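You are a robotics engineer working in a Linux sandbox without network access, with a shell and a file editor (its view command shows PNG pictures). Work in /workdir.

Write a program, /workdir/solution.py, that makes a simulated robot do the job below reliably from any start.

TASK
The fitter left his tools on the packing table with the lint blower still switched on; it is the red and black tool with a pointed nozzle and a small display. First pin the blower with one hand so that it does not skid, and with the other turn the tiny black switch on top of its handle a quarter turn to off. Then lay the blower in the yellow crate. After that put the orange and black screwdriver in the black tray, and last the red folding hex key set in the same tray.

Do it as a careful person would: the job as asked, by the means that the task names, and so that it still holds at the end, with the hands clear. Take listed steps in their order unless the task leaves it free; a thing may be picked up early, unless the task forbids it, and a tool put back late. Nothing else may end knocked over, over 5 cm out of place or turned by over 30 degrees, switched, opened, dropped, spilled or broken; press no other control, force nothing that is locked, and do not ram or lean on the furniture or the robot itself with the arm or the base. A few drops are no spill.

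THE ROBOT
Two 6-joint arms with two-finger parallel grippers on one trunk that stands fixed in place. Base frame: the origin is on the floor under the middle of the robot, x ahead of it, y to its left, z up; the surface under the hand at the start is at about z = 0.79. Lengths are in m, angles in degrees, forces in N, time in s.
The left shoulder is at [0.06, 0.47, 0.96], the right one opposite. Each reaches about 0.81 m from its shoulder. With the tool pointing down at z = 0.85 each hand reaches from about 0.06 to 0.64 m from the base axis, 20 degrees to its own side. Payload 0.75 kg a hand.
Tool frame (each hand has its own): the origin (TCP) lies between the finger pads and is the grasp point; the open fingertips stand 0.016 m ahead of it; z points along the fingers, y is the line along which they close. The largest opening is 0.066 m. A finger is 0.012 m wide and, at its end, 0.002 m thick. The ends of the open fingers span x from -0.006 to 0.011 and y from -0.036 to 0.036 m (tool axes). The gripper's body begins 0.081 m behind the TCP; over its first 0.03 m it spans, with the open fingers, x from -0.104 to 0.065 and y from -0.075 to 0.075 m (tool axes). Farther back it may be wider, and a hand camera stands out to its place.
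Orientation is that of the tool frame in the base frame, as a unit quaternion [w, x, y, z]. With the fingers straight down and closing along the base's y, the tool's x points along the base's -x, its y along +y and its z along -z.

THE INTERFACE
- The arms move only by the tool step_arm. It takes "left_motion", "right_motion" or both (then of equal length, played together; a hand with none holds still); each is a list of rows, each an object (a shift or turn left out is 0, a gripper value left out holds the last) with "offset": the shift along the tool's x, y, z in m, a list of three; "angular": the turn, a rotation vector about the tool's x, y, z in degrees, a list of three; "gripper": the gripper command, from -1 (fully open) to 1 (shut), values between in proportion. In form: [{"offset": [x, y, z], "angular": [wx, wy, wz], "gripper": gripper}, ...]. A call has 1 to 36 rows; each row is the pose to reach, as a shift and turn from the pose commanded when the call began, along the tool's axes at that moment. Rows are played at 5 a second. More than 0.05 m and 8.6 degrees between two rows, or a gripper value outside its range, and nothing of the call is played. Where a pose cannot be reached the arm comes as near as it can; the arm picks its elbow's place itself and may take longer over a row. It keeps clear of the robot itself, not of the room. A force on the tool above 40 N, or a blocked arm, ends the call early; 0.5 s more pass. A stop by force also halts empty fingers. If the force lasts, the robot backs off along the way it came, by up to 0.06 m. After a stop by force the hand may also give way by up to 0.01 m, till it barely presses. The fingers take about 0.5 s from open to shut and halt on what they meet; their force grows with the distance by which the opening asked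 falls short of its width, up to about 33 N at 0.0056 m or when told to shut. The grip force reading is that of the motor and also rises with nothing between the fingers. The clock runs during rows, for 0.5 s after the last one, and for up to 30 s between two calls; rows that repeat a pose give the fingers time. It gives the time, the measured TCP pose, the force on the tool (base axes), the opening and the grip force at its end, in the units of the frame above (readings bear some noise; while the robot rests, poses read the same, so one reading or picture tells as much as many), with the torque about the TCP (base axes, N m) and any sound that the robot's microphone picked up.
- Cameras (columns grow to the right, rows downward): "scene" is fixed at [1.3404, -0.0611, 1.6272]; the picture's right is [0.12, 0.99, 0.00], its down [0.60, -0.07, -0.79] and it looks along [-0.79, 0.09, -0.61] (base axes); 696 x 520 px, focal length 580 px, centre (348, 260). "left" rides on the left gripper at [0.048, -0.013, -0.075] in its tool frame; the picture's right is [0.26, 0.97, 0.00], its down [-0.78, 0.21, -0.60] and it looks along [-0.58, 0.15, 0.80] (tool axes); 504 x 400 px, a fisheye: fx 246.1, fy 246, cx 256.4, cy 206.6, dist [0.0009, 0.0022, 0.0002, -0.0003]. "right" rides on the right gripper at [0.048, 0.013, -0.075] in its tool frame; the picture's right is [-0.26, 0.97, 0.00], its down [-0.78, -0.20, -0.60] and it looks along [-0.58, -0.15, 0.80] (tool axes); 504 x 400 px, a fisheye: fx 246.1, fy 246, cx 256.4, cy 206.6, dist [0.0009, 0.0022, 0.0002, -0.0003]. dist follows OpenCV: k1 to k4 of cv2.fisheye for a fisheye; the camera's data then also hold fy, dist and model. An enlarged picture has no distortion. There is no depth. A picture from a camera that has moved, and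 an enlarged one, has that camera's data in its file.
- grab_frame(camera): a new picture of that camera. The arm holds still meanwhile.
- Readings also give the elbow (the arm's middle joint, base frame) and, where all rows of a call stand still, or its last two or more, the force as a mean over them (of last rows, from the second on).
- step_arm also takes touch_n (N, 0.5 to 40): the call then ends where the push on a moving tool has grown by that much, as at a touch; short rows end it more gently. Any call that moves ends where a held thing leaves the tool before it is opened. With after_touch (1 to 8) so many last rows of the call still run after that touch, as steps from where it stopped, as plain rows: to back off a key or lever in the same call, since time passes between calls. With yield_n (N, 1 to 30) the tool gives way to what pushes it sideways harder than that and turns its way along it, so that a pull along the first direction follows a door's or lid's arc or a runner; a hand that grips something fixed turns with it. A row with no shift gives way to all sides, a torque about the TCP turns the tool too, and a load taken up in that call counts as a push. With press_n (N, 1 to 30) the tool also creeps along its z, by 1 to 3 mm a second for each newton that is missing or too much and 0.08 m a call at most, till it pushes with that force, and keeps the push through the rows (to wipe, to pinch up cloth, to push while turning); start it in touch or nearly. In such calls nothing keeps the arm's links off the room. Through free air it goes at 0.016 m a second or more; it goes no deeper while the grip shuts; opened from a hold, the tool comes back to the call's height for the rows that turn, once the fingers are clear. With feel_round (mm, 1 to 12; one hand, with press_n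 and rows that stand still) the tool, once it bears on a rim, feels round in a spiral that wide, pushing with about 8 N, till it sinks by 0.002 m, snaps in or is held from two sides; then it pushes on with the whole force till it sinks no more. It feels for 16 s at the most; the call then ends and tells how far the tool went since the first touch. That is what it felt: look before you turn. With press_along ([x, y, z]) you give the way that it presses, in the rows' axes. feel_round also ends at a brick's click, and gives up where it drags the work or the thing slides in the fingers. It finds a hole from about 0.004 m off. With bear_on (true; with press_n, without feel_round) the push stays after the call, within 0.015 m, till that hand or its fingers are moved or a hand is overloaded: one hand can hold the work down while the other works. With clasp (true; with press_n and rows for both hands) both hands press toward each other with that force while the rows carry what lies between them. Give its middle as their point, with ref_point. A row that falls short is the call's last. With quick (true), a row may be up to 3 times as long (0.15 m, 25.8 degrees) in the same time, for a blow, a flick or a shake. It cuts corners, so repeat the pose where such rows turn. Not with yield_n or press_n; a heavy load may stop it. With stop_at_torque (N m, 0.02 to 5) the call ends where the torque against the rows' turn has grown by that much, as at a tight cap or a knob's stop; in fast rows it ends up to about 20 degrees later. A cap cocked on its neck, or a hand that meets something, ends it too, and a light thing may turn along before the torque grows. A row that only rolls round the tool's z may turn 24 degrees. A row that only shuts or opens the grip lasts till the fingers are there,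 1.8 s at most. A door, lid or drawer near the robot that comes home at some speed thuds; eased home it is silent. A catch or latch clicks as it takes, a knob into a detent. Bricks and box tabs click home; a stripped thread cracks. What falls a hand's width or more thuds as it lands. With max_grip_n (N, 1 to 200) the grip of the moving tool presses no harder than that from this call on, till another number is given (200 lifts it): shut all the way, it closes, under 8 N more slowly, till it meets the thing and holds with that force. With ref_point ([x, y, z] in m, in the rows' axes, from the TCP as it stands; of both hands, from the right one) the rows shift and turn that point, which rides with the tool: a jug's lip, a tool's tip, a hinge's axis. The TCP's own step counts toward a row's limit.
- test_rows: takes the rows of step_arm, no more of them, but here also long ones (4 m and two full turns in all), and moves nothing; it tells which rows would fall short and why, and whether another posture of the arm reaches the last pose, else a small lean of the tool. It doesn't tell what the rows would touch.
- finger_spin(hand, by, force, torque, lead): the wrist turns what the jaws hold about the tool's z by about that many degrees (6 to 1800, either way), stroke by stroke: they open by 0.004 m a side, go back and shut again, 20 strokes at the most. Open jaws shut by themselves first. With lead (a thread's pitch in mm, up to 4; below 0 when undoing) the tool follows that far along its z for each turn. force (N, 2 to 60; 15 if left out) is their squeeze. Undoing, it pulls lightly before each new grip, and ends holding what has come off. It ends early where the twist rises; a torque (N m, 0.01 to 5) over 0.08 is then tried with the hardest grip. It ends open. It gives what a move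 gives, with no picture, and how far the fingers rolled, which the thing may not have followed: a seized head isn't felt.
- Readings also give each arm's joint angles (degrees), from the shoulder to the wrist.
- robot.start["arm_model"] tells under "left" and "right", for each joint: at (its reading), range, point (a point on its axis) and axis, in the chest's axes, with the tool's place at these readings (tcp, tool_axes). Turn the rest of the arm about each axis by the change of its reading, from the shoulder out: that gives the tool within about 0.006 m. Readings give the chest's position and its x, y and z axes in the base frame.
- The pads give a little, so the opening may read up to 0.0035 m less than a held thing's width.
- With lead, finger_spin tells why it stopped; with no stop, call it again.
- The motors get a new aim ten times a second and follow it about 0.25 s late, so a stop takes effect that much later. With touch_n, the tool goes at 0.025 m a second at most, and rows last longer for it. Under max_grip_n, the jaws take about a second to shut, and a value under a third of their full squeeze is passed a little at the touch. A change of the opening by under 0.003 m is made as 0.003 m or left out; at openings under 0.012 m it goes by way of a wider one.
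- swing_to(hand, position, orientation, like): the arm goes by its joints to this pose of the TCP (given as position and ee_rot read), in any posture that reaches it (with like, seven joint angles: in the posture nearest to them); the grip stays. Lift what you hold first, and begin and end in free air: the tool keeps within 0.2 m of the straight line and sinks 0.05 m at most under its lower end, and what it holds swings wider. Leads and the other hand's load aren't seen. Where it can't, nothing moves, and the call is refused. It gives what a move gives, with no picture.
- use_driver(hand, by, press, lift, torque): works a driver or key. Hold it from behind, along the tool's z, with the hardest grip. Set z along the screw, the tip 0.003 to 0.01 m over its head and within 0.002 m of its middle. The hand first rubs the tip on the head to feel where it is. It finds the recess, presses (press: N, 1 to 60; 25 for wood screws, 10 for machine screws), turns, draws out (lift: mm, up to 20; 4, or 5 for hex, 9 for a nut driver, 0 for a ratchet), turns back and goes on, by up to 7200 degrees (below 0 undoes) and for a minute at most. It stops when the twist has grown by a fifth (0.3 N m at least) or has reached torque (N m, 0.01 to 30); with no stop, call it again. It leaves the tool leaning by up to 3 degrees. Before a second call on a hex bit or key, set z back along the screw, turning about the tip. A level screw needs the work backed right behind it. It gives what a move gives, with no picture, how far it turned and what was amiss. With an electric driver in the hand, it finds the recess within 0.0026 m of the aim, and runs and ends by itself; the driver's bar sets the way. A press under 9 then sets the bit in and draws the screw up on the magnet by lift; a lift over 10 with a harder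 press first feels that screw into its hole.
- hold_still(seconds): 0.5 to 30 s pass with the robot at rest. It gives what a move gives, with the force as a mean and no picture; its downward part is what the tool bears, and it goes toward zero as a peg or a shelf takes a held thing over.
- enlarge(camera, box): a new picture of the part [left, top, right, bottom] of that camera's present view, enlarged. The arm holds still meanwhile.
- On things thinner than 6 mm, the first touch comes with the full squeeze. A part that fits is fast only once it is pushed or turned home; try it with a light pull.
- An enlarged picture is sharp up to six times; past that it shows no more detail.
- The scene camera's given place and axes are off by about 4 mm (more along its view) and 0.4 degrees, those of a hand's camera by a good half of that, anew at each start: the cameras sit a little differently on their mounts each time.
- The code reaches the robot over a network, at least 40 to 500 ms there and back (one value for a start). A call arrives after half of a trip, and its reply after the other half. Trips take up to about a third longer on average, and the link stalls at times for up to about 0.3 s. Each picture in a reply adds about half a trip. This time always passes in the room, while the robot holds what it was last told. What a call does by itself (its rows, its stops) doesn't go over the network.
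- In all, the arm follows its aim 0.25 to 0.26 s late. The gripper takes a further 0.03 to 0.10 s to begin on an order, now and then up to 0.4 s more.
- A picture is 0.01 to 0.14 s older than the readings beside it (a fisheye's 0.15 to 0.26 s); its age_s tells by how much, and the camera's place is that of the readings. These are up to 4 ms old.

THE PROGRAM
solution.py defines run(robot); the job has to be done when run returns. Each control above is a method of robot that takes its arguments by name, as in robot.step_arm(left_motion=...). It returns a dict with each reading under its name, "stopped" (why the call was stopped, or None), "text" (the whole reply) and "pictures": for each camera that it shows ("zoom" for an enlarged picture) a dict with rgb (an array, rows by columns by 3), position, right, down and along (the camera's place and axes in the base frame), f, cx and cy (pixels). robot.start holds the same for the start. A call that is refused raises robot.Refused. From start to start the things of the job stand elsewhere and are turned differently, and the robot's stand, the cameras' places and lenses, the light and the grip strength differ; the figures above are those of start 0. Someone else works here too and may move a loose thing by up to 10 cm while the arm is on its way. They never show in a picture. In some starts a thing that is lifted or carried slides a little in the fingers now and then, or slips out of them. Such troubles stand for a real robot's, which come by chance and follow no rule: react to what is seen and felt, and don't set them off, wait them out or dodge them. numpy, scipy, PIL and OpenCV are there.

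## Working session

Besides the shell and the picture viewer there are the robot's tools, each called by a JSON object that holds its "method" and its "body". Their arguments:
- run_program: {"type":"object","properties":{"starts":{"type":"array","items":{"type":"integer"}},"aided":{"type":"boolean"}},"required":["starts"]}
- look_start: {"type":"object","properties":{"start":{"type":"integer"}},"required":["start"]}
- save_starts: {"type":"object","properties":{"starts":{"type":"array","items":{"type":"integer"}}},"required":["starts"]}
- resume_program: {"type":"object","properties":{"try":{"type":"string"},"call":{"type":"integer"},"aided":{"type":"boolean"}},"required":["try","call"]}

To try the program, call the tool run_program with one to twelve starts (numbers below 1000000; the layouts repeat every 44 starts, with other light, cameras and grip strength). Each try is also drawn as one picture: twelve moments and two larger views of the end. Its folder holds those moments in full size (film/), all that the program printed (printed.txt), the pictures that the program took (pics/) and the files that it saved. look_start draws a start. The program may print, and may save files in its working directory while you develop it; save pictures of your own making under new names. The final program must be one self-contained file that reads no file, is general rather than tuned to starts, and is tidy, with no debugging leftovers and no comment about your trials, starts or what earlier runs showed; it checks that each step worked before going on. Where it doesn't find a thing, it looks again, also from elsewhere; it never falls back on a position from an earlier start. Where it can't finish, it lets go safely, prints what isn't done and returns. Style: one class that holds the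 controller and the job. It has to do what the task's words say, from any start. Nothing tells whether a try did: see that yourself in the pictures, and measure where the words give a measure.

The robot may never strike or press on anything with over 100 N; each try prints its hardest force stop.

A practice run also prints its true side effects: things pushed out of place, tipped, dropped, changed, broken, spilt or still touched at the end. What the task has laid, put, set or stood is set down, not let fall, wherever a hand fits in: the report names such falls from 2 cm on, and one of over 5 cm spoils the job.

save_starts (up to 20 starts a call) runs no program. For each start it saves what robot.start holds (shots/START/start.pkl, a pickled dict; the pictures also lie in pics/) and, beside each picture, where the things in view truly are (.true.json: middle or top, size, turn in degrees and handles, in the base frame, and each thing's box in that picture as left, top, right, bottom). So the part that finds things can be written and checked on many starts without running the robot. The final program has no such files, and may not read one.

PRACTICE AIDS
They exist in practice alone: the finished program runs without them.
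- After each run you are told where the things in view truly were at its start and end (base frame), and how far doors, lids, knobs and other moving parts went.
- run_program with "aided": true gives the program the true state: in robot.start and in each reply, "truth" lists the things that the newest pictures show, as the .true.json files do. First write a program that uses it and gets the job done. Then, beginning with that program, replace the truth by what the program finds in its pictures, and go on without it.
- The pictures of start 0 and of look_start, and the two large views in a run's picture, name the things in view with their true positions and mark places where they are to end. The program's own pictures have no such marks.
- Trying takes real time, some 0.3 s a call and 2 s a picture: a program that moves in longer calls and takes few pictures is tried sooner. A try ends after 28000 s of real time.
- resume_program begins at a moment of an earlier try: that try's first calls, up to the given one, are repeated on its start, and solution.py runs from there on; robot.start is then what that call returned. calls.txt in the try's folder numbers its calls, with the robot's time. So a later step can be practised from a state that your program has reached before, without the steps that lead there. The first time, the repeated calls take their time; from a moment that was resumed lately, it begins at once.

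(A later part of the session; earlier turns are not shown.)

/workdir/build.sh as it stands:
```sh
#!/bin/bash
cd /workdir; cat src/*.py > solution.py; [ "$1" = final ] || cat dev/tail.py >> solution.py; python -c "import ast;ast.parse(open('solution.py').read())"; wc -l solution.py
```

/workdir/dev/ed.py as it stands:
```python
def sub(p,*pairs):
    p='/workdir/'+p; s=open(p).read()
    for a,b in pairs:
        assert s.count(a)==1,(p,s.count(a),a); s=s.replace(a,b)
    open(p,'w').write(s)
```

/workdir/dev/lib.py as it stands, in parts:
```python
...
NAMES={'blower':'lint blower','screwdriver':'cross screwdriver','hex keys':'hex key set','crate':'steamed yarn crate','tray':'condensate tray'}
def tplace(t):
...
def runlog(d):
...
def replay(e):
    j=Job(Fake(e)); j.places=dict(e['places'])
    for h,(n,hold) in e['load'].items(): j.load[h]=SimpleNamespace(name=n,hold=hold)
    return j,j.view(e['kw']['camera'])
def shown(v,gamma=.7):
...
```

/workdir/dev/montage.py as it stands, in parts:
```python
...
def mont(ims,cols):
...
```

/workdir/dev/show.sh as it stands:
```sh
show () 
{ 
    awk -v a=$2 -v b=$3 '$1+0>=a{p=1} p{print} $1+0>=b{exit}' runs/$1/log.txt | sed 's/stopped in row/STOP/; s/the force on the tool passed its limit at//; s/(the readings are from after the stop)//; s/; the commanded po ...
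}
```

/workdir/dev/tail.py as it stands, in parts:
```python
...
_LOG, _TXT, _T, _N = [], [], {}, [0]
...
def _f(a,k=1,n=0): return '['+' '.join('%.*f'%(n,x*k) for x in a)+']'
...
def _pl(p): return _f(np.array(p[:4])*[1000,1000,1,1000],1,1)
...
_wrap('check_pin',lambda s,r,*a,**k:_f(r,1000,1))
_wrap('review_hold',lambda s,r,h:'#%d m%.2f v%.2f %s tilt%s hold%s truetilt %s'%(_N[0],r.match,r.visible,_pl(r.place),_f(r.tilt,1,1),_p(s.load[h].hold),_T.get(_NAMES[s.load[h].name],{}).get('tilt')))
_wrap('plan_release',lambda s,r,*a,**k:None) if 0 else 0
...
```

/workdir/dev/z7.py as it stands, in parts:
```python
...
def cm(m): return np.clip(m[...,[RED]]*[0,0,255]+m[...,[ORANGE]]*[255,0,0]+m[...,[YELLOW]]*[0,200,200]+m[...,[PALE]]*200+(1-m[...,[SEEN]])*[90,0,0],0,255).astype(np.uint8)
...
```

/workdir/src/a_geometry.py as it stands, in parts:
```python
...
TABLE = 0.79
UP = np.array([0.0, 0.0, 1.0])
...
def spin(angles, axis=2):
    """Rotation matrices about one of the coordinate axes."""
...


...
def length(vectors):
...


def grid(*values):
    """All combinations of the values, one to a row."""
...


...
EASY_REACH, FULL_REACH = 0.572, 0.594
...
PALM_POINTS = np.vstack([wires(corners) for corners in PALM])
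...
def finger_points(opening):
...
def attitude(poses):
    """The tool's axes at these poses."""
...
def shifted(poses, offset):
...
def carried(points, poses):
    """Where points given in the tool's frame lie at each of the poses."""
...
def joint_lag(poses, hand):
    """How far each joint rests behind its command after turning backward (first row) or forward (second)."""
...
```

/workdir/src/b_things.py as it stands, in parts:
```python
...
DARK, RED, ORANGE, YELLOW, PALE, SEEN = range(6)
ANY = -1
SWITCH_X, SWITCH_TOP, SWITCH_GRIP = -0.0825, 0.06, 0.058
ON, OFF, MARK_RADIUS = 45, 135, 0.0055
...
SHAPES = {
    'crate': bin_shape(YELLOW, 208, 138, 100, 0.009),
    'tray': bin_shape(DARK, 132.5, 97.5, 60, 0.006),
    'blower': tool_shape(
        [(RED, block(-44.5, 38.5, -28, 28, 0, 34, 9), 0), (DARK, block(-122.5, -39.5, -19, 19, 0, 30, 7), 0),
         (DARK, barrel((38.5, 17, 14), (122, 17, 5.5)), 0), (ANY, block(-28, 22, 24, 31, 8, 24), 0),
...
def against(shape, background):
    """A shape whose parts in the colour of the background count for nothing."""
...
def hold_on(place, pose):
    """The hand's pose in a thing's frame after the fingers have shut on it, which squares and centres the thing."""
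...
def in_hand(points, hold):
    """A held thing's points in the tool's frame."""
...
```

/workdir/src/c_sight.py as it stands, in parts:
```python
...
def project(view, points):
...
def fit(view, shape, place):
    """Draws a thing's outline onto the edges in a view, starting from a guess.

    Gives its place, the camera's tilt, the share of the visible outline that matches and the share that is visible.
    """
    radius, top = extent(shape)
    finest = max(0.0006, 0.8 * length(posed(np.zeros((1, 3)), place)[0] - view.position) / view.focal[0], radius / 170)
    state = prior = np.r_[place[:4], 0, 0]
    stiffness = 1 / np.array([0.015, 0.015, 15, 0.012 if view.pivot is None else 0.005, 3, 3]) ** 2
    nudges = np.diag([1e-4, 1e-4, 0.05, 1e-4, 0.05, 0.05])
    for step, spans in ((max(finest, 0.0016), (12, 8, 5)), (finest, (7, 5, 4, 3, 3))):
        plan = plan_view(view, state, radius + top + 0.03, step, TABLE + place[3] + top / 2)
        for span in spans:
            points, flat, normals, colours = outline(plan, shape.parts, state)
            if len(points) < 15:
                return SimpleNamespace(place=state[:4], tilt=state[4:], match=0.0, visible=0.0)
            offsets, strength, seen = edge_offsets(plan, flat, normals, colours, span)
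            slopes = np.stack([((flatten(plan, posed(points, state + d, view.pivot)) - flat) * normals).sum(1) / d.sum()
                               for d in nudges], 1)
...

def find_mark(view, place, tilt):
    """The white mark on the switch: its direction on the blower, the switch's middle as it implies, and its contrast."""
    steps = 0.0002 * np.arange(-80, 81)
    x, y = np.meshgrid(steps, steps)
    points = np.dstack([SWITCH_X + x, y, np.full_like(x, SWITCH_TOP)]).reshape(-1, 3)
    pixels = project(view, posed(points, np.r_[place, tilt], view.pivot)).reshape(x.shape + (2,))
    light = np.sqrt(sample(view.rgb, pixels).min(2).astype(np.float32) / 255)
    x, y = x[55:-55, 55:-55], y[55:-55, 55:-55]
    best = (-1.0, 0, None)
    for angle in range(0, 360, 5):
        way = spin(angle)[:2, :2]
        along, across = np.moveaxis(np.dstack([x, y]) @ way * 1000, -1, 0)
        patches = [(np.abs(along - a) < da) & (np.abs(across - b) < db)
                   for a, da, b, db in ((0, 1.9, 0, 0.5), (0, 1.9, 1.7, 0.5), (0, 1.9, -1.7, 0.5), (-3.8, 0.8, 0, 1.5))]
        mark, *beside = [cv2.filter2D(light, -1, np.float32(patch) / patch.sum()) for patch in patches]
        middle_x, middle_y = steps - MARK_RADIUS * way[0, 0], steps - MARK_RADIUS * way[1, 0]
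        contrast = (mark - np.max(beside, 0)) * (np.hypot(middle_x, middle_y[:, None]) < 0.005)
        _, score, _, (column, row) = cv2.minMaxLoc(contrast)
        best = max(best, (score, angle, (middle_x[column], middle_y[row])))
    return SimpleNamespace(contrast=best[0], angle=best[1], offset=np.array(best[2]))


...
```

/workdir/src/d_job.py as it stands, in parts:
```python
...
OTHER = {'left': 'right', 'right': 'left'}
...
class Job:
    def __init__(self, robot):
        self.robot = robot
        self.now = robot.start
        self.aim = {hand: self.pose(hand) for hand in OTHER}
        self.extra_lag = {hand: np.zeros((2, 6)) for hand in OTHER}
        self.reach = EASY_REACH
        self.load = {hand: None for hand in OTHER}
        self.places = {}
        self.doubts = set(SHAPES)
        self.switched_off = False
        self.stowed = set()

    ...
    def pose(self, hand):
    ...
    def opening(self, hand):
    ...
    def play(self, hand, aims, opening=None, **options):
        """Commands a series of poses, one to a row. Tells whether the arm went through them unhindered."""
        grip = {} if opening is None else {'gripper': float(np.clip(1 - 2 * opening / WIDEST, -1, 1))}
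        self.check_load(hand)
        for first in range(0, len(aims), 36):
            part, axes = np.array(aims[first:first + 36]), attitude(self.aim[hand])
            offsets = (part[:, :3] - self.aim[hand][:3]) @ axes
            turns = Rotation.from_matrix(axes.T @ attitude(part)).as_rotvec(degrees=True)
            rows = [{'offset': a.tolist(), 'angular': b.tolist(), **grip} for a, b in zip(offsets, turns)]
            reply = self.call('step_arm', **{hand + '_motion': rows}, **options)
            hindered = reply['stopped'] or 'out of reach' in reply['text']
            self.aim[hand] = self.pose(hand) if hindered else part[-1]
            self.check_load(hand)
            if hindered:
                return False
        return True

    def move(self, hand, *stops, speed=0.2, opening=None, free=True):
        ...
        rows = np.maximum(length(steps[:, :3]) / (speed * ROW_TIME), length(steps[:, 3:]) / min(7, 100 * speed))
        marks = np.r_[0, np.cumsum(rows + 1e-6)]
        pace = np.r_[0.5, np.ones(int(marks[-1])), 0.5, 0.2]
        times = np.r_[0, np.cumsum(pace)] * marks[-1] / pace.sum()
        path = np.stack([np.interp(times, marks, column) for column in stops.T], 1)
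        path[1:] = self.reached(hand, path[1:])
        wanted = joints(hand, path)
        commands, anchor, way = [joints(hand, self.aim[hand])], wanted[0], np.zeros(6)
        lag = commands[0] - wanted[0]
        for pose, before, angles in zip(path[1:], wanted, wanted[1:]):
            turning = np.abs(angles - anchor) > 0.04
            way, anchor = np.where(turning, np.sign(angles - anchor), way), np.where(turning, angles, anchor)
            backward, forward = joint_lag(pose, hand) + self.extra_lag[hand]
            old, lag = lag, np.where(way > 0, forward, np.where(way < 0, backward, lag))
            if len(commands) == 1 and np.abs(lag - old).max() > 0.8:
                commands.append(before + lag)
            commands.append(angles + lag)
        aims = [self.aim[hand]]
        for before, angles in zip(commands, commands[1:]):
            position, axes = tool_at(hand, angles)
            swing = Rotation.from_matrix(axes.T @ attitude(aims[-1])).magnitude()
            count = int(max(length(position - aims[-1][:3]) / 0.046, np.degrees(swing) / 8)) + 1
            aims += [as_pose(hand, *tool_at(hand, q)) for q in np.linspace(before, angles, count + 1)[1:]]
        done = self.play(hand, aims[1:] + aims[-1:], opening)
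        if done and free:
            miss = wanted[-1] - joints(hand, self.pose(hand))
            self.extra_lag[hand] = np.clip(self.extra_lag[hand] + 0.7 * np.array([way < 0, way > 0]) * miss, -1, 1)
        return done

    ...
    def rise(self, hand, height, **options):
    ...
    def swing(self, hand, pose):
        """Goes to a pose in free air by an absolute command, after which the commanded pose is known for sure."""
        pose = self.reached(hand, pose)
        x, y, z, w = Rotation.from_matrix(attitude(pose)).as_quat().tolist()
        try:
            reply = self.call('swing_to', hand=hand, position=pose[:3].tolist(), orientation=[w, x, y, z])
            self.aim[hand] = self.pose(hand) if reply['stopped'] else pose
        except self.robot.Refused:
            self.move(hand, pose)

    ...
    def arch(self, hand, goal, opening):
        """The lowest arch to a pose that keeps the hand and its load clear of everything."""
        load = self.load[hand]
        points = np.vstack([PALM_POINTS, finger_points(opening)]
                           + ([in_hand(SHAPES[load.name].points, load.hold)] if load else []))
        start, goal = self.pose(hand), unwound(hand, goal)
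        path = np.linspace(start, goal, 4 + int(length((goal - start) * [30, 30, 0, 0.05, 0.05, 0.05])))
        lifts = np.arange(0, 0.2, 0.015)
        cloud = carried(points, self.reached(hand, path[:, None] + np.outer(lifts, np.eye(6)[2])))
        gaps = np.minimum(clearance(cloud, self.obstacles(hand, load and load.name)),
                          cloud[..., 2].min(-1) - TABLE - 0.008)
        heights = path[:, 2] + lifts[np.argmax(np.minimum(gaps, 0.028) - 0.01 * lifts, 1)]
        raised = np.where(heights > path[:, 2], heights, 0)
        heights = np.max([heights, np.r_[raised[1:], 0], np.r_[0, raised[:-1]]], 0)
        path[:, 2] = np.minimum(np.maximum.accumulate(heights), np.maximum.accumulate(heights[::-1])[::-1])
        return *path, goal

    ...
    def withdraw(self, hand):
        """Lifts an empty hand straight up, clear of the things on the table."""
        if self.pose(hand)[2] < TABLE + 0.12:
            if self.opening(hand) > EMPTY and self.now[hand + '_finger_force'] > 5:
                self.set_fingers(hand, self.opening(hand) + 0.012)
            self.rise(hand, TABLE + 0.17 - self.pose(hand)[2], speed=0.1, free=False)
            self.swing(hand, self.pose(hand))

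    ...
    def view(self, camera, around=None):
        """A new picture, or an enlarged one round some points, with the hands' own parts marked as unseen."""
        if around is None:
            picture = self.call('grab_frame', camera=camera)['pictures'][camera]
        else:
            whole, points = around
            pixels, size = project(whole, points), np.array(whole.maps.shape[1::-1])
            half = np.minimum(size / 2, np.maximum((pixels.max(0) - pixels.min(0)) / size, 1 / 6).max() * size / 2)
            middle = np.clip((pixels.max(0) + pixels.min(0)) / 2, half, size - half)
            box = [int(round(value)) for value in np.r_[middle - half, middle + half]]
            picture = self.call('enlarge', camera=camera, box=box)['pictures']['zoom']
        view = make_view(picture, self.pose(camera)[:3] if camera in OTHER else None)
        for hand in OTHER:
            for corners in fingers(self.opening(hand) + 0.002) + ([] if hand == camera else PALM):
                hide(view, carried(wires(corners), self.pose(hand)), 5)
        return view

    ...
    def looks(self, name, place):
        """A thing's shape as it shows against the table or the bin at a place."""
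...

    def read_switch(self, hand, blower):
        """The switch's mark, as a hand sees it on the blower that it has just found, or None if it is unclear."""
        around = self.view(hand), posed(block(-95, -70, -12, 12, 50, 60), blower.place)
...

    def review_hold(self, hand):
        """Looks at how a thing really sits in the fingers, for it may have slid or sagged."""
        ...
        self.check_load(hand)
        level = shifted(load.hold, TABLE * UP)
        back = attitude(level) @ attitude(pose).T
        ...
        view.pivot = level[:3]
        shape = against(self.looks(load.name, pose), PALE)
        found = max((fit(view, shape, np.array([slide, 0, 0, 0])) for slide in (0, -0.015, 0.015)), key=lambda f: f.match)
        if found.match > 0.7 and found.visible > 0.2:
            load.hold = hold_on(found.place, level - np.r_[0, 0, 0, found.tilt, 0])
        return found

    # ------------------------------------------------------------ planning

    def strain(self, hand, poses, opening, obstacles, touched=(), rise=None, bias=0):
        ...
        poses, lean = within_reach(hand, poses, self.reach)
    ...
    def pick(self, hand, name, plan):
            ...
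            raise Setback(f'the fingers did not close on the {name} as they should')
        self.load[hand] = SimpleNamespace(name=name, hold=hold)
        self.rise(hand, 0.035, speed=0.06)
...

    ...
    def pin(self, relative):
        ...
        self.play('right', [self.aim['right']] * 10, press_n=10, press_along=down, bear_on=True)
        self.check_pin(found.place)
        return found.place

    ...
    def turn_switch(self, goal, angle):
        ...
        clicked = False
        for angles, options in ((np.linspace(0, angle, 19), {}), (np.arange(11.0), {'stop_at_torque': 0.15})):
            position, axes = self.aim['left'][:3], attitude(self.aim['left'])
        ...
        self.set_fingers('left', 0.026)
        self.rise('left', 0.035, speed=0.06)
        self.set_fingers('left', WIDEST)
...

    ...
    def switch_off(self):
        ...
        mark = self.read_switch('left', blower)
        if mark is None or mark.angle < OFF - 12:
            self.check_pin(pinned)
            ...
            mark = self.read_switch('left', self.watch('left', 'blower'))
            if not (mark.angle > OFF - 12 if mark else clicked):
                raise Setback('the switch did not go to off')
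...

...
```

{"method": "run_program", "body": {"starts": [0,1,2,3,6,23], "aided": true}}

```text
start 0: the program ran to its end; ended at 289 s after 170 calls; force stops 0; side effects: none; picture: runs/010_start0/film.png
truly, at the start (base frame, m): lint blower middle [0.411, 0.072, 0.807], turned -46.0 degrees; lint blower switch middle [0.354, 0.131, 0.835], turned to 90.0 degrees (shut 0.0, open 90.0); steamed yarn crate top [0.491, 0.564, 0.794], turned -160.0 degrees; cross screwdriver middle [0.264, -0.153, 0.805], turned -117.0 degrees; condensate tray top [0.573, -0.315, 0.794], turned -72.0 degrees; hex key set middle [0.599, -0.054, 0.804], turned -30.0 degrees; wax ring middle [0.65, 0.109, 0.798], turned -90.0 degrees
truly, at the end (base frame, m): lint blower middle [0.484, 0.54, 0.811], turned 7.0 degrees; lint blower switch middle [0.402, 0.53, 0.839], turned to 4.4 degrees (shut 0.0, open 90.0); steamed yarn crate top [0.492, 0.564, 0.794], turned -160.0 degrees; cross screwdriver middle [0.537, -0.323, 0.809], turned 124.0 degrees; condensate tray top [0.575, -0.314, 0.794], turned -71.0 degrees; hex key set middle [0.59, -0.274, 0.808], turned -71.0 degrees
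truly, parts that move: lint blower switch turns from 0 (shut) to 90 (open) degrees: 90 at the start, 4.4 to 90 on the way, 4.4 at the end
Trying again: the blower slipped out of the left hand.
Trying again: the screwdriver is somewhere else now.
Done.
t289

start 1: the program ran to its end; ended at 317 s after 161 calls; force stops 0; side effects: none; picture: runs/010_start1/film.png
truly, at the start (base frame, m): lint blower middle [0.464, 0.063, 0.807], turned -31.0 degrees; lint blower switch middle [0.393, 0.105, 0.835], turned to 90.0 degrees (shut 0.0, open 90.0); steamed yarn crate top [0.515, 0.399, 0.794], turned -88.0 degrees; cross screwdriver middle [0.343, -0.519, 0.805], turned 103.0 degrees; condensate tray top [0.511, -0.538, 0.794], turned -89.0 degrees; hex key set middle [0.685, -0.243, 0.804], turned -138.0 degrees
truly, at the end (base frame, m): lint blower middle [0.535, 0.384, 0.811], turned -74.0 degrees; lint blower switch middle [0.512, 0.463, 0.839], turned to 0.0 degrees (shut 0.0, open 90.0); steamed yarn crate top [0.516, 0.434, 0.794], turned -87.0 degrees; cross screwdriver middle [0.476, -0.54, 0.809], turned 106.0 degrees; condensate tray top [0.51, -0.539, 0.794], turned -89.0 degrees; hex key set middle [0.53, -0.508, 0.808], turned 108.0 degrees
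truly, parts that move: lint blower switch turns from 0 (shut) to 90 (open) degrees: 90 at the start, -0 to 90 on the way, 0 at the end
Trying again: the blower is somewhere else now.
Trying again: the blower slipped out of the left hand.
Trying again: the hex keys slipped out of the right hand.
Done.
t317

start 2: the program ran to its end; ended at 216 s after 134 calls; force stops 0; side effects: none; picture: runs/010_start2/film.png
truly, at the start (base frame, m): lint blower middle [0.468, -0.015, 0.807], turned -34.0 degrees; lint blower switch middle [0.4, 0.031, 0.835], turned to 90.0 degrees (shut 0.0, open 90.0); steamed yarn crate top [0.495, 0.423, 0.794], turned 170.0 degrees; cross screwdriver middle [0.3, -0.221, 0.805], turned 31.0 degrees; condensate tray top [0.405, -0.51, 0.794], turned 63.0 degrees; hex key set middle [0.58, -0.177, 0.804], turned 135.0 degrees; condensate tray middle [0.405, -0.51, 0.82], turned 63.0 degrees
truly, at the end (base frame, m): lint blower middle [0.519, 0.457, 0.811], turned 4.0 degrees; lint blower switch middle [0.437, 0.451, 0.839], turned to 0.0 degrees (shut 0.0, open 90.0); steamed yarn crate top [0.495, 0.423, 0.794], turned 170.0 degrees; cross screwdriver middle [0.437, -0.524, 0.809], turned 45.0 degrees; condensate tray top [0.408, -0.51, 0.794], turned 63.0 degrees; hex key set middle [0.402, -0.467, 0.808], turned 48.0 degrees
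truly, parts that move: lint blower switch turns from 0 (shut) to 90 (open) degrees: 90 at the start, -0 to 90 on the way, 0 at the end
Trying again: the hex keys is somewhere else now.
Done.
t216

start 3: the program ran to its end; ended at 252 s after 145 calls; force stops 0; side effects: none; picture: runs/010_start3/film.png
truly, at the start (base frame, m): lint blower middle [0.45, -0.079, 0.807], turned -23.0 degrees; lint blower switch middle [0.373, -0.048, 0.835], turned to 90.0 degrees (shut 0.0, open 90.0); steamed yarn crate top [0.521, 0.268, 0.794], turned -55.0 degrees; cross screwdriver middle [0.33, -0.533, 0.805], turned -117.0 degrees; condensate tray top [0.584, -0.572, 0.794], turned -30.0 degrees; hex key set middle [0.603, -0.307, 0.804], turned 29.0 degrees; steamed yarn crate middle [0.521, 0.268, 0.84], turned -55.0 degrees
truly, at the end (base frame, m): lint blower middle [0.556, 0.265, 0.811], turned -39.0 degrees; lint blower switch middle [0.493, 0.317, 0.839], turned to 0.0 degrees (shut 0.0, open 90.0); steamed yarn crate top [0.521, 0.268, 0.794], turned -55.0 degrees; cross screwdriver middle [0.57, -0.599, 0.809], turned -45.0 degrees; condensate tray top [0.586, -0.572, 0.794], turned -30.0 degrees; hex key set middle [0.638, -0.581, 0.808], turned -30.0 degrees; steamed yarn crate middle [0.521, 0.268, 0.84], turned -55.0 degrees
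truly, parts that move: lint blower switch turns from 0 (shut) to 90 (open) degrees: 90 at the start, -0 to 90 on the way, 0 at the end
Done.
t252

start 6: the program ran to its end; ended at 297 s after 172 calls; force stops 0; side effects: none; picture: runs/010_start6/film.png
truly, at the start (base frame, m): lint blower middle [0.431, -0.232, 0.807], turned -86.0 degrees; lint blower switch middle [0.425, -0.15, 0.835], turned to 90.0 degrees (shut 0.0, open 90.0); steamed yarn crate top [0.447, 0.3, 0.794], turned -37.0 degrees; cross screwdriver middle [0.275, -0.34, 0.805], turned 118.0 degrees; condensate tray top [0.526, -0.561, 0.794], turned -4.0 degrees; hex key set middle [0.573, -0.296, 0.804], turned 65.0 degrees; steamed yarn crate middle [0.447, 0.3, 0.84], turned -37.0 degrees; condensate tray middle [0.526, -0.561, 0.82], turned -4.0 degrees
truly, at the end (base frame, m): lint blower middle [0.476, 0.307, 0.811], turned -22.0 degrees; lint blower switch middle [0.399, 0.338, 0.839], turned to 0.0 degrees (shut 0.0, open 90.0); steamed yarn crate top [0.447, 0.3, 0.794], turned -37.0 degrees; cross screwdriver middle [0.53, -0.528, 0.809], turned 9.0 degrees; condensate tray top [0.527, -0.561, 0.794], turned -4.0 degrees; hex key set middle [0.575, -0.583, 0.808], turned -4.0 degrees; steamed yarn crate middle [0.447, 0.3, 0.84], turned -37.0 degrees
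truly, parts that move: lint blower switch turns from 0 (shut) to 90 (open) degrees: 90 at the start, -0 to 90 on the way, 0 at the end
Trying again: the blower slipped out of the right hand.
Trying again: the hex keys slipped out of the right hand.
Done.
t297

start 23: the program ran to its end; ended at 283 s after 173 calls; force stops 0; side effects: none; picture: runs/010_start23/film.png
truly, at the start (base frame, m): lint blower middle [0.377, -0.013, 0.807], turned -165.0 degrees; lint blower switch middle [0.456, 0.009, 0.835], turned to 90.0 degrees (shut 0.0, open 90.0); steamed yarn crate top [0.501, 0.468, 0.794], turned 100.0 degrees; cross screwdriver middle [0.361, -0.281, 0.805], turned 151.0 degrees; condensate tray top [0.644, -0.463, 0.794], turned -12.0 degrees; hex key set middle [0.673, -0.166, 0.804], turned -40.0 degrees
truly, at the end (base frame, m): lint blower middle [0.536, 0.452, 0.811], turned -65.0 degrees; lint blower switch middle [0.501, 0.527, 0.839], turned to 0.0 degrees (shut 0.0, open 90.0); steamed yarn crate top [0.501, 0.468, 0.794], turned 100.0 degrees; cross screwdriver middle [0.642, -0.49, 0.809], turned -28.0 degrees; condensate tray top [0.645, -0.463, 0.794], turned -12.0 degrees; hex key set middle [0.702, -0.444, 0.808], turned -10.0 degrees
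truly, parts that move: lint blower switch turns from 0 (shut) to 90 (open) degrees: 90 at the start, -0 to 90 on the way, 0 at the end
Trying again: the fingers did not close on the blower as they should.
Done.
t283
```

```bash
cd /workdir && . dev/show.sh; grep -h -E "turn_switch |read_switch|check_pin" runs/010_start0/log.txt | cut -c1-140; grep -h -E "turn_switch L 10|read_switch|check_pin" runs/010_start{1,2,3,6,23}/log.txt | sed 's/switch_off.//' | cut -c1-100 | paste -s -d' ' | sed 's/  */ /g; s/check_pin/pin/g; s/read_switch/rd/g' | fold -w 230; cat > dev/mv.py <<'E'
from lib import *
# when did things move, and what was the hand doing
for d in sys.argv[1:]:
    L=runlog(d); last={}
    for n,e in L.items():
        for k in ('crate','tray'):
            t=e['truth'].get(NAMES[k])
            if t:
                p=tplace(t)
                if k in last and length(p[:2]-last[k][0][:2])>.0012: print(d,k,'moved',(p-last[k][0])[:3]*[1000,1000,1],'between',last[k][1],n,e['where'])
                if k not in last or e['pictures']: last[k]=(p,n)
E
cd dev; python mv.py 010_start{0,1,2,3,6,23}
```

```text
   check_pin [-0.8 1.7 -2.4]
   read_switch #32 c0.55 a45 [-0.5 -2.7] truth 90.0
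   check_pin [-0.9 1.8 -2.5]
37 t63.4 switch_off/turn_switch L 18 [358 132 843][-0 -1 83] F[3 -4 -1] Tz-0.07 w13.1/33 
38 t66.4 switch_off/turn_switch L 10 [357 131 843][-0 -1 93] F[1 -3 -2] Tz-0.12 w13.1/33 
   read_switch #44 c0.61 a130 [-0.7 -2.8] truth 5.5
   read_switch #88 c0.62 a130 [-0.7 -2.2] truth 4.4
 pin [1.7 8.4 6.6] rd #40 c0.52 a45 [1.7 0.7] truth 90.0 pin [1.8 8.8 6.5] 45 t100.7 turn_switch L 10 [451 109 848][-1 -0 111] F[-1 2 -2] Tz-0.02 w8.8/33 STOP the torque grew rd #51 c0.67 a135 [0.5 -0.1] truth 0.0 rd #93 c0.60 a13
5 [-1.3 -0.7] truth 0.0 pin [-0.3 8.5 1.9] rd #36 c0.56 a45 [0.7 -2.1] truth 90.0 pin [-0.5 8.9 1.8] 41 t69.0 turn_switch L 10 [401 32 839][0 -1 -73] F[9 -14 7] Tz-0.20 w13.0/33 heard: click rd #47 c0.56 a140 [2.0 -1.9] truth 0.0 
rd #75 c0.63 a135 [0.5 -1.1] truth 0.0 pin [-2.1 3.0 -4.0] rd #49 c0.56 a40 [1.2 0.1] truth 90.0 pin [-2.2 3.0 -4.1] 54 t95.2 turn_switch L 10 [296 43 849][-1 -0 -87] F[-7 12 -5] Tz-0.04 w8.5/33 STOP the torque grew b rd #60 c0.62
 a135 [1.3 -1.7] truth 0.0 rd #88 c0.63 a135 [-0.5 -0.7] truth 0.0 pin [-5.6 4.7 -1.0] rd #65 c0.49 a45 [0.1 0.7] truth 90.0 pin [-5.7 4.7 -1.2] 70 t119.1 turn_switch L 10 [301 42 845][-1 0 56] F[4 -13 5] Tz-0.16 w8.2/33 heard: cl
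ick rd #76 c0.54 a135 [-0.3 -0.1] truth 0.0 rd #104 c0.61 a135 [-0.3 0.1] truth 0.0 pin [-8.5 2.4 -5.1] rd #63 c0.55 a45 [0.3 -1.7] truth 90.0 pin [-8.6 2.3 -5.0] 69 t107.2 turn_switch L 10 [321 56 846][-1 0 38] F[-9 13 -3] Tz-0.5
4 w8.6/30 rd #75 c0.57 a135 [-0.3 -1.9] truth 0.0 rd #103 c0.62 a135 [0.5 -1.3] truth 0.0
010_start0 tray moved [2. 1. 1.] between 122 126 stow/set_down/set_fingers
010_start0 tray moved [2. 1. 1.] between 122 127 stow/set_down/rise/go/move
010_start0 tray moved [2. 1. 1.] between 122 128 stow/set_down/set_fingers
010_start0 tray moved [2. 1. 1.] between 122 129 stow/set_down/watch
010_start1 crate moved [ 1. 35.  1.] between 81 82 stow/carry/travel/move
010_start1 crate moved [ 1. 35.  1.] between 81 83 stow/new/review_hold
010_start1 tray moved [-1. -1.  0.] between 113 117 stow/set_down/set_fingers
010_start1 tray moved [-1. -1.  0.] between 113 118 stow/set_down/rise/go/move
010_start1 tray moved [-1. -1.  0.] between 113 119 stow/set_down/set_fingers
010_start1 tray moved [-1. -1.  0.] between 113 120 stow/set_down/watch
010_start2 tray moved [2. 0. 0.] between 95 98 stow/set_down/move
010_start2 tray moved [3. 0. 0.] between 95 99 stow/set_down/set_fingers
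010_start2 tray moved [3. 0. 0.] between 95 100 stow/set_down/rise/go/move
010_start2 tray moved [3. 0. 0.] between 95 101 stow/set_down/set_fingers
010_start2 tray moved [3. 0. 0.] between 95 102 stow/set_down/watch
```

```bash
cd /workdir && . dev/show.sh; grep -n -B7 -A9 "did not close" runs/010_start23/log.txt | cut -d- -f2- | cut -c1-160; grep -h -B4 -A5 "slipped" runs/010_start1/log.txt | cut -c1-160
```

```text
   recognise #15 blower [376.8 -11.8 195.0 3.5] tilt[0.2 4.4] m0.99 v0.65 err[-0.2 1.2 -0.0]
16 t24.1 switch_off/arrange/pick/approach/go/move R 7 [412 -3 882][6 -17 15] F[-13 -18 1] Tz-0.13 w62.0/0  err[-2.1 0.8 -1.8]
   recognise #17 blower [375.5 -11.4 194.8 3.9] tilt[0.0 4.0] m1.00 v0.54 err[-1.5 1.6 -0.2]
   recognise #19 blower [375.6 -11.3 194.8 3.9] tilt[-0.0 4.0] m1.00 v0.55 err[-1.4 1.7 -0.2]
20 t28.3 switch_off/arrange/pick/settle/move R 10 [434 5 821][6 -18 15] F[-14 -17 4] Tz-0.12 w61.8/0  err[0.9 1.2 2.7]
21 t29.9 switch_off/arrange/pick/set_fingers R 2 [437 6 821][6 -18 15] F[-4 -5 3] Tz-0.06 w0.0/23 
22 t31.3 switch_off/arrange/pick/set_fingers R 2 [438 6 820][6 -18 14] F[0 2 5] Tz-0.11 w61.8/0 
22:!! the fingers did not close on the blower as they should
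23 t34.3 recover/withdraw/rise/go/move R 12 [436 6 954][9 -20 15] F[0 1 -7] Tz0.03 w61.8/0  err[-1.7 -0.2 -6.0]
24 t35.1 recover/withdraw/swing R 0 [435 6 950][8 -20 15] F[1 2 5] Tz0.04 w61.8/0 
25 t37.9 switch_off/locate/<genexpr>/look_at/travel/move R 11 [333 -76 984][17 -12 55] F[11 15 2] Tz-0.04 w65.8/0  err[0.5 -1.2 -5.7]
   recognise #26 blower [410.2 -73.6 202.9 1.8] tilt[1.0 1.4] m0.91 v0.91 err[-7.8 1.4 -1.1]
   recognise #27 blower [411.2 -73.8 202.9 2.8] tilt[1.0 1.8] m0.92 v0.91 err[-6.8 1.2 -1.1]
   plan_switch 1000.0 
   plan_transfer left blower 31.8 [-60 0 24][6 14 156]
   plan_transfer right blower 2.7 [-60 0 24][0 15 180]
28 t43.9 switch_off/arrange/pick/approach/travel/move R 9 [434 -66 940][5 -14 23] F[-15 -17 -4] Tz0.03 w61.8/0  err[-1.3 -2.2 -2.3]
65 t140.3 stow/pick/set_fingers L 2 [467 103 814][0 3 -29] F[2 -1 6] Tz-0.02 w37.7/33 
66 t142.7 stow/pick/rise/go/move L 7 [463 106 828][2 4 -29] F[-1 2 -14] Tz0.00 w37.7/33  err[-4.6 2.9 -20.5]
   review_hold #67 m0.81 v0.81 [0.5 1.3 0.4 1.2] tilt[0.6 2.7] hold[-62 0 21][0 0 0] truetilt 2
68 t146.0 stow/carry/travel/move L 21 [462 106 942][-2 1 -29] F[-4 2 -1] Tz0.02 w0.0/25 STOP the held thing left the tool; the commanded p
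!! the blower slipped out of the left hand
69 t148.6 stow/locate/<genexpr>/look_at/travel/move L 9 [422 157 1006][-22 -26 -41] F[13 -13 2] Tz0.00 w66.0/0  err[-0.7 1.3 16.0]
   recognise #70 blower [517.4 79.0 -28.1 -0.6] tilt[0.4 3.4] m0.91 v0.88 err[4.4 8.0 1.9]
   recognise #71 blower [518.0 79.1 -28.1 -1.0] tilt[0.3 3.4] m0.90 v0.88 err[5.0 8.1 1.9]
   recognise #71 crate [480.7 407.8 93.6 -0.5] tilt[-0.2 0.9] m0.98 v0.27 err[-34.3 8.8 1.6]
   plan_transfer left blower 3.6 [-60 0 24][2 7 -12]
--
   recognise #129 hex keys [689.5 -247.2 220.2 -2.1] tilt[0.4 -0.0] m0.95 v1.00 err[4.5 -4.2 -1.8]
130 t256.0 stow/pick/settle/move R 8 [690 -247 811][21 -25 40] F[-26 -8 3] Tz-0.15 w59.5/0  err[0.0 0.6 0.7]
131 t257.9 stow/pick/set_fingers R 2 [690 -246 811][21 -25 40] F[-18 -5 4] Tz-0.08 w35.7/33 
132 t260.3 stow/pick/rise/go/move R 7 [691 -246 851][21 -25 40] F[15 4 2] Tz0.11 w0.0/26 STOP the held thing left the tool; the commanded p
!! the hex keys slipped out of the right hand
133 t263.1 recover/withdraw/rise/go/move R 10 [691 -246 988][24 -34 40] F[6 2 -6] Tz-0.02 w0.0/26  err[0.2 -0.4 27.6]
134 t264.2 recover/withdraw/swing R 0 [690 -247 981][23 -34 40] F[-16 -5 -2] Tz-0.09 w0.0/26 
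135 t266.8 stow/locate/<genexpr>/look_at/travel/move R 9 [513 -310 996][15 -41 20] F[16 4 0] Tz0.03 w66.0/0  err[0.2 -0.4 5.6]
   recognise #136 hex keys [697.8 -254.0 -141.1 -1.8] tilt[1.1 2.9] m0.99 v1.00 err[11.8 -10.0 -3.1]
   recognise #137 hex keys [698.0 -255.2 -140.9 -3.0] tilt[1.5 2.8] m0.99 v1.00 err[12.0 -11.2 -2.9]
```

```bash
cd /workdir && . dev/show.sh; show 010_start1 79 90; cat > dev/er.py <<'E'
import re,sys,glob,collections,numpy as np
R=collections.defaultdict(list)
for f in glob.glob('/workdir/runs/%s*/log.txt'%sys.argv[1]):
    for l in open(f):
        m=re.match(r'\d+ t\S+ (\S+) ([LR]) .* err\[(.*)\]',l)
        if m and 'STOP' not in l: R['/'.join([x for x in m[1].split('/') if x not in('move','go','<genexpr>')][-2:])].append([float(x) for x in m[3].split()])
for k,r in R.items(): r=np.array(r); print('%-22s n%3d xy max %4.1f  z'%(k,len(r),np.hypot(r[:,0],r[:,1]).max()),np.percentile(r[:,2],[0,10,50,90,100]).round(0))
E
python dev/er.py 010
```

```text
79 t163.6 stow/pick/set_fingers L 2 [463 106 818][3 7 -40] F[-6 7 4] Tz0.01 w40.5/33 
80 t165.8 stow/pick/rise/go/move L 7 [462 107 846][3 6 -40] F[29 -25 -7] Tz0.00 w38.8/34  err[-1.2 0.4 -6.9]
   review_hold #81 m0.17 v0.83 [-0.5 6.3 6.4 -3.1] tilt[1.4 1.0] hold[-58 0 26][0 7 0] truetilt 13
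82 t171.7 stow/carry/travel/move L 21 [514 442 946][6 3 -72] F[22 -3 -4] Tz0.05 w37.7/33  err[-1.0 -1.4 -4.6]
   review_hold #83 m0.18 v0.79 [0.9 0.4 0.1 -2.7] tilt[0.3 3.6] hold[-58 0 26][0 7 0] truetilt 14
   recognise #84 crate [509.7 406.5 94.8 -0.4] tilt[-1.6 -0.4] m0.72 v0.32 err[-6.3 -27.5 1.8]
85 t175.7 stow/carry/travel/move L 5 [515 445 942][7 3 -71] F[-22 3 -8] Tz-0.04 w37.7/33  err[-1.2 1.1 -6.7]
86 t178.9 stow/set_down/go/move L 12 [517 443 843][6 2 -71] F[3 0 6] Tz-0.01 w37.7/33  err[0.8 -1.0 1.5]
87 t181.3 stow/set_down/move L 8 [517 444 821][7 2 -71] F[10 0 14] Tz0.01 w37.7/33  err[1.3 -0.4 5.5]
88 t182.7 stow/set_down/set_fingers L 2 [517 442 816][7 2 -70] F[4 -0 7] Tz0.05 w47.6/0 
89 t185.7 stow/set_down/rise/go/move L 11 [518 441 930][6 1 -70] F[-2 -0 -9] Tz-0.01 w47.6/0  err[1.0 -1.6 4.3]
90 t187.1 stow/set_down/set_fingers L 2 [519 441 934][6 1 -70] F[16 -2 -1] Tz0.00 w65.6/0 
look_at/travel         n 37 xy max  4.1  z [-8. -7. -0.  4. 16.]
park/travel            n 30 xy max  3.8  z [-3. -3. -0.  1.  1.]
approach/travel        n 44 xy max  3.5  z [-6. -4. -0.  4. 14.]
pick/approach          n 31 xy max  4.1  z [-5. -2. -0.  2.  5.]
pick/settle            n 29 xy max  2.0  z [-2. -1. -0.  1.  3.]
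pick/rise              n 26 xy max  5.4  z [-20. -13.  -5.  -1.   0.]
withdraw/rise          n 20 xy max  2.9  z [-30. -22.  -2.  15.  28.]
carry/travel           n 47 xy max  4.2  z [-7. -5. -1.  1.  3.]
put_aside/set_down     n 10 xy max  2.9  z [-3. -3.  1.  7.  9.]
set_down/rise          n 23 xy max  3.2  z [-2. -0.  4.  5.  9.]
pin/approach           n  7 xy max  1.9  z [-2. -1.  1.  2.  3.]
pin/settle             n  6 xy max  1.3  z [-1. -1. -0.  1.  1.]
switch_off/pin         n  6 xy max  3.2  z [-4. -2.  1.  2.  4.]
switch_off/approach    n  7 xy max  5.4  z [-5. -4. -2. -0.  1.]
turn_switch/settle     n  8 xy max  2.4  z [-3. -2. -1. -0.  0.]
turn_switch/rise       n  6 xy max  1.9  z [-4. -4. -1.  8.  9.]
stow/set_down          n 36 xy max  2.8  z [-4. -2.  3.  7. 10.]
```

View /workdir/runs/010_start1/film.png

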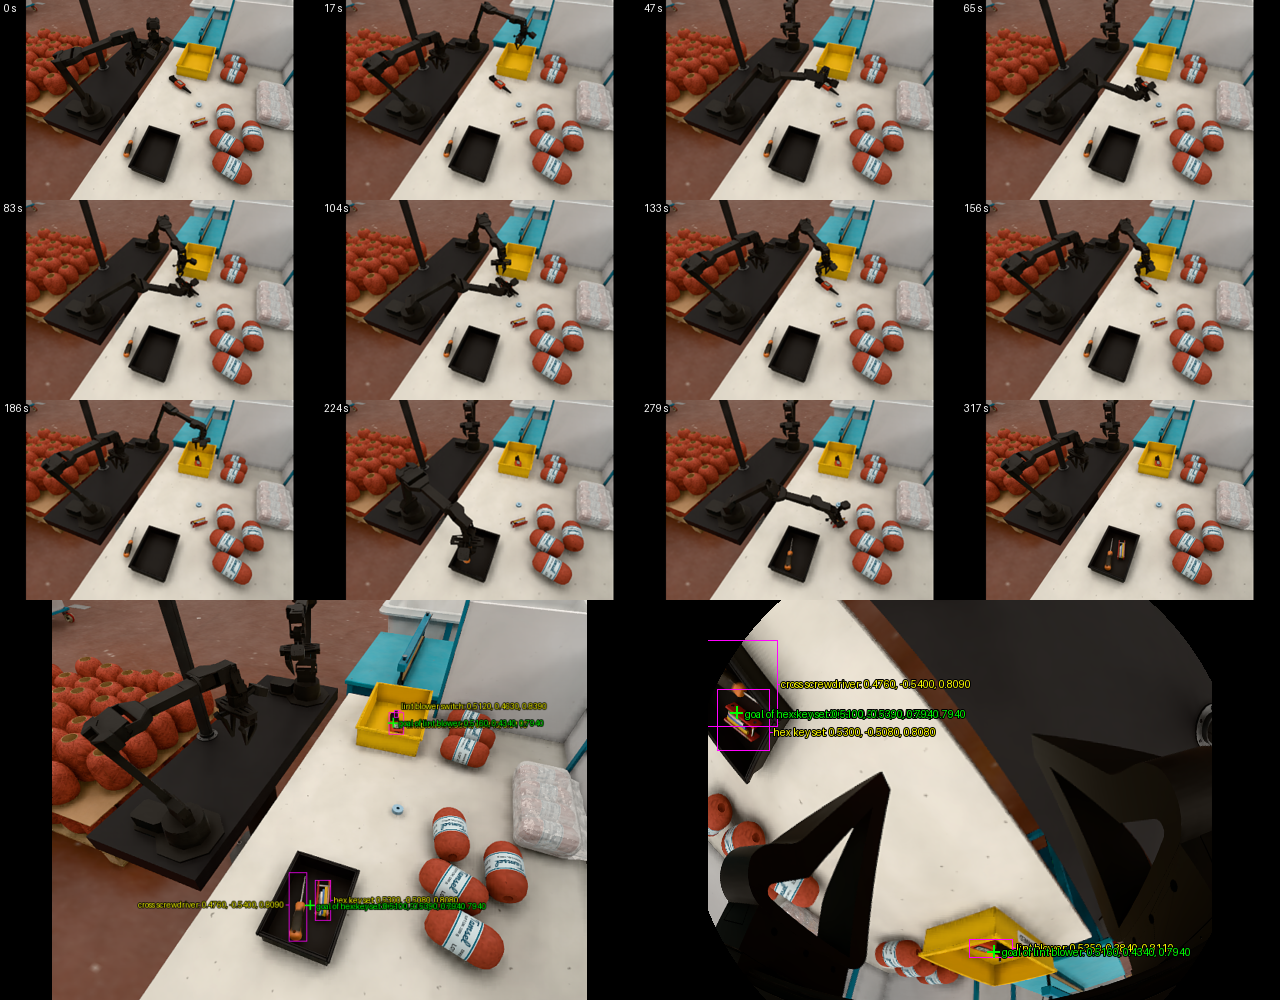

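```bash
cd /workdir/dev; python - <<'E'
from ed import *
sub('src/b_things.py',("-0.0825, 0.06, 0.058","-0.0825, 0.06, 0.063"))
sub('src/c_sight.py',("(max(finest, 0.0016), (12, 8, 5))","(max(finest, 0.0016, radius / 80), (12, 8, 5))"),
("def find_mark(view, place, tilt):",'''def fit_held(view, shape, pose, hold):
    """Draws a held thing's outline onto the edges in its hand's view. Gives the hold that this shows, and its match."""
    level = shifted(hold, TABLE * UP)
    back = attitude(level) @ attitude(pose).T
    carried_back = {'position': level[:3] + back @ (view.position - pose[:3]), 'axes': view.axes @ back.T}
    found = fit(SimpleNamespace(**{**vars(view), **carried_back, 'pivot': level[:3]}), shape, np.zeros(4))
    return SimpleNamespace(hold=hold_on(found.place, level - np.r_[0, 0, 0, found.tilt, 0]),
                           match=found.match * (found.visible > 0.2))


def find_mark(view, place, tilt):'''))
s=open('/workdir/src/d_job.py').read()
a=s.index("        level = shifted(load.hold, TABLE * UP)"); b=s.index("    # ------------------------------------------------------------ planning")
s=s[:a]+'''        shape = against(self.looks(load.name, pose), PALE)
        changes = grid((0, -0.015, 0.015), [0], (0, 0.008), [0], (0, -10, 10, -20, 20), [0])
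        found = max((fit_held(view, shape, pose, load.hold + change) for change in changes), key=lambda f: f.match)
        found = fit_held(view, shape, pose, found.hold)
        load.hold, load.sag = (found.hold, 10) if found.match > 0.65 else (load.hold, 25)
        return found

'''+s[b:]
open('/workdir/src/d_job.py','w').write(s)
sub('src/d_job.py',
("""        points = np.vstack([PALM_POINTS, finger_points(opening)]
                           + ([in_hand(SHAPES[load.name].points, load.hold)] if load else []))
""","""        sagged = in_hand(SHAPES[load.name].points, load.hold) @ spin([-load.sag, load.sag], 1) if load else []
        points = np.vstack([PALM_POINTS, finger_points(opening), *sagged])
"""),
("SimpleNamespace(name=name, hold=hold)","SimpleNamespace(name=name, hold=hold, sag=10, extra_lag=self.extra_lag[hand].copy())"),
("""        lag = commands[0] - wanted[0]
""","""        lag, extra = commands[0] - wanted[0], self.load[hand].extra_lag if self.load[hand] else self.extra_lag[hand]
"""),
("joint_lag(pose, hand) + self.extra_lag[hand]","joint_lag(pose, hand) + extra"),
("self.extra_lag[hand] = np.clip(self.extra_lag[hand] + 0.7 * np.array([way < 0, way > 0]) * miss, -1, 1)","extra[:] = np.clip(extra + 0.7 * np.array([way < 0, way > 0]) * miss, -1.5, 1.5)"),
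("""            self.aim[hand] = self.pose(hand) if hindered else part[-1]
""","""            self.aim[hand] = self.pose(hand) if hindered else part[-1]
            self.adrift[hand] |= bool(hindered or 'press_n' in options)
"""),
("""        self.reach = EASY_REACH
""","""        self.adrift = {hand: False for hand in OTHER}
        self.reach = EASY_REACH
"""),
("""            self.aim[hand] = self.pose(hand) if reply['stopped'] else pose
""","""            self.aim[hand], self.adrift[hand] = (self.pose(hand), True) if reply['stopped'] else (pose, False)
"""),
("""speed=0.1, free=False)
            self.swing(hand, self.pose(hand))""","""speed=0.1, free=not self.adrift[hand])
        if self.adrift[hand]:
            self.swing(hand, self.pose(hand))"""),
("self.rise('left', 0.035, speed=0.06)","self.rise('left', 0.035, speed=0.06, free=False)"),
("(np.arange(11.0), {'stop_at_torque': 0.15})","(np.arange(16.0), {'stop_at_torque': 0.15})"),
("mark.angle < OFF - 12:","mark.angle < OFF - 8:"),("mark.angle > OFF - 12 if","mark.angle > OFF - 8 if"))
sub('dev/tail.py',("'#%d m%.2f v%.2f %s tilt%s hold%s truetilt %s'%(_N[0],r.match,r.visible,_pl(r.place),_f(r.tilt,1,1),","'#%d m%.2f hold%s truetilt %s'%(_N[0],r.match,"))
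sub('dev/lib.py',("SimpleNamespace(name=n,hold=hold)","SimpleNamespace(name=n,hold=hold,sag=10)"))
E
cat > z8.py <<'E'
from lib import *; import time
for d in sorted(glob.glob('/workdir/runs/%s*'%sys.argv[1])):
    L=runlog(d.split('/')[-1]); o=d[-7:]
    for n,e in L.items():
        if e['control']=='grab_frame' and 'review_hold' in e['where']:
            j,v=replay(e); h=list(e['load'])[0]; name,hold=e['load'][h]; t0=time.time(); f=j.review_hold(h); t=e['truth'][NAMES[name]]
            R=attitude(j.pose(h))@attitude(f.hold).T
            o+=' | %s %.2f d%.0f,%.0f,%.0f %.0f/%d'%(name[0],f.match,*(f.hold-hold)[[0,2,4]]*[1000,1000,1],np.degrees(np.arccos(R[2,2])),t['tilt'])
    print(o,'%.1fs'%(time.time()-t0))
E
python z8.py 010
```

```text
_start0 | b 0.89 d-1,-1,-3 6/6 | b 0.89 d-1,-2,-2 4/3 | b 0.84 d-0,1,-0 1/4 | s 0.99 d-2,-1,-3 3/20 | s 1.00 d-1,-1,-1 1/20 | s 1.00 d0,-1,-2 2/16 | s 1.00 d-0,0,-2 2/15 | h 0.68 d-2,4,-7 13/4 | h 0.93 d-1,-1,-1 1/1 | h 0.92 d1,3,-0 1/2 1.3s
_start1 | b 0.80 d-0,-1,-3 5/2 | b 0.87 d-4,-0,-16 15/13 | b 0.73 d-4,-0,-14 13/14 | s 0.87 d1,-1,3 3/1 | s 0.87 d-0,-2,3 3/2 | h 0.65 d-1,1,-0 2/1 | h 0.93 d-2,5,-3 3/1 | h 0.94 d0,4,-3 2/5 1.3s
_start2 | b 0.92 d0,-0,-2 5/3 | b 0.73 d-1,0,-0 1/3 | s 0.74 d-4,-2,-2 2/2 | s 0.94 d1,-2,-1 0/2 | h 0.95 d0,-1,2 2/0 | h 0.90 d1,-1,0 0/1 1.4s
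start23 | b 0.93 d-2,-1,1 3/1 | b 0.92 d-1,-1,-1 2/2 | b 0.87 d-0,0,-0 1/3 | s 0.63 d1,-1,2 2/2 | s 0.98 d1,-2,3 3/5 | h 0.69 d-2,4,-10 12/2 | h 0.96 d-0,-1,-3 3/0 | h 0.92 d0,-1,-1 8/10 1.3s
_start3 | b 0.89 d-1,-0,0 2/2 | b 0.83 d-1,-1,1 1/2 | b 0.90 d0,1,0 0/2 | s 0.97 d0,-1,0 0/0 | s 0.95 d0,-1,-0 0/2 | s 0.95 d0,-0,-0 1/2 | s 0.94 d-0,0,0 0/2 | h 0.95 d0,-0,-1 2/1 | h 0.92 d1,-1,-0 1/1 1.2s
_start6 | b 0.92 d-1,-1,1 2/1 | b 0.93 d-1,-1,1 2/1 | b 0.86 d-1,-1,-0 2/2 | b 0.91 d-0,1,1 0/1 | s 0.85 d-1,-1,-1 2/1 | s 0.94 d1,-4,-2 2/5 | s 0.95 d-0,-0,-0 1/5 | h 0.95 d0,-2,0 0/0 | h 0.93 d0,-1,-1 1/1 1.0s
```

```bash
cd /workdir/dev; cat > z9.py <<'E'
from z7 import *
ims=[]
for d,name in (('010_start0','hex keys'),('010_start23','hex keys'),('010_start23','screwdriver')):
    L=runlog(d); e=[e for e in L.values() if e['control']=='grab_frame' and 'review_hold' in e['where'] and list(e['load'].values())[0][0]==name][0]
    j,v=replay(e); h=list(e['load'])[0]; hold=e['load'][h][1]; im=shown(v); im2=cm(v.maps); print(hold*[1000,1000,1000,1,1,1],j.opening(h))
    for c,pts,l in SHAPES[name].parts:
        if c not in(ANY,PALE): cv2.polylines(im,[cv2.convexHull(project(v,carried(in_hand(pts,hold),j.pose(h))).astype(np.int32))],True,(0,255,0),1)
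    ims+=[im,im2]
cv2.imwrite('m.png',cv2.resize(mont(ims[::2]+ims[1::2],3),None,fx=.75,fy=.75))
E
python z9.py
```

```text
[-19.681   0.     27.668   0.    -38.861   0.   ] 0.0362
[-19.73    0.     25.323   0.    -42.731   0.   ] 0.0363
[-55.019   0.     22.017   0.     -3.067   0.   ] 0.0323
```

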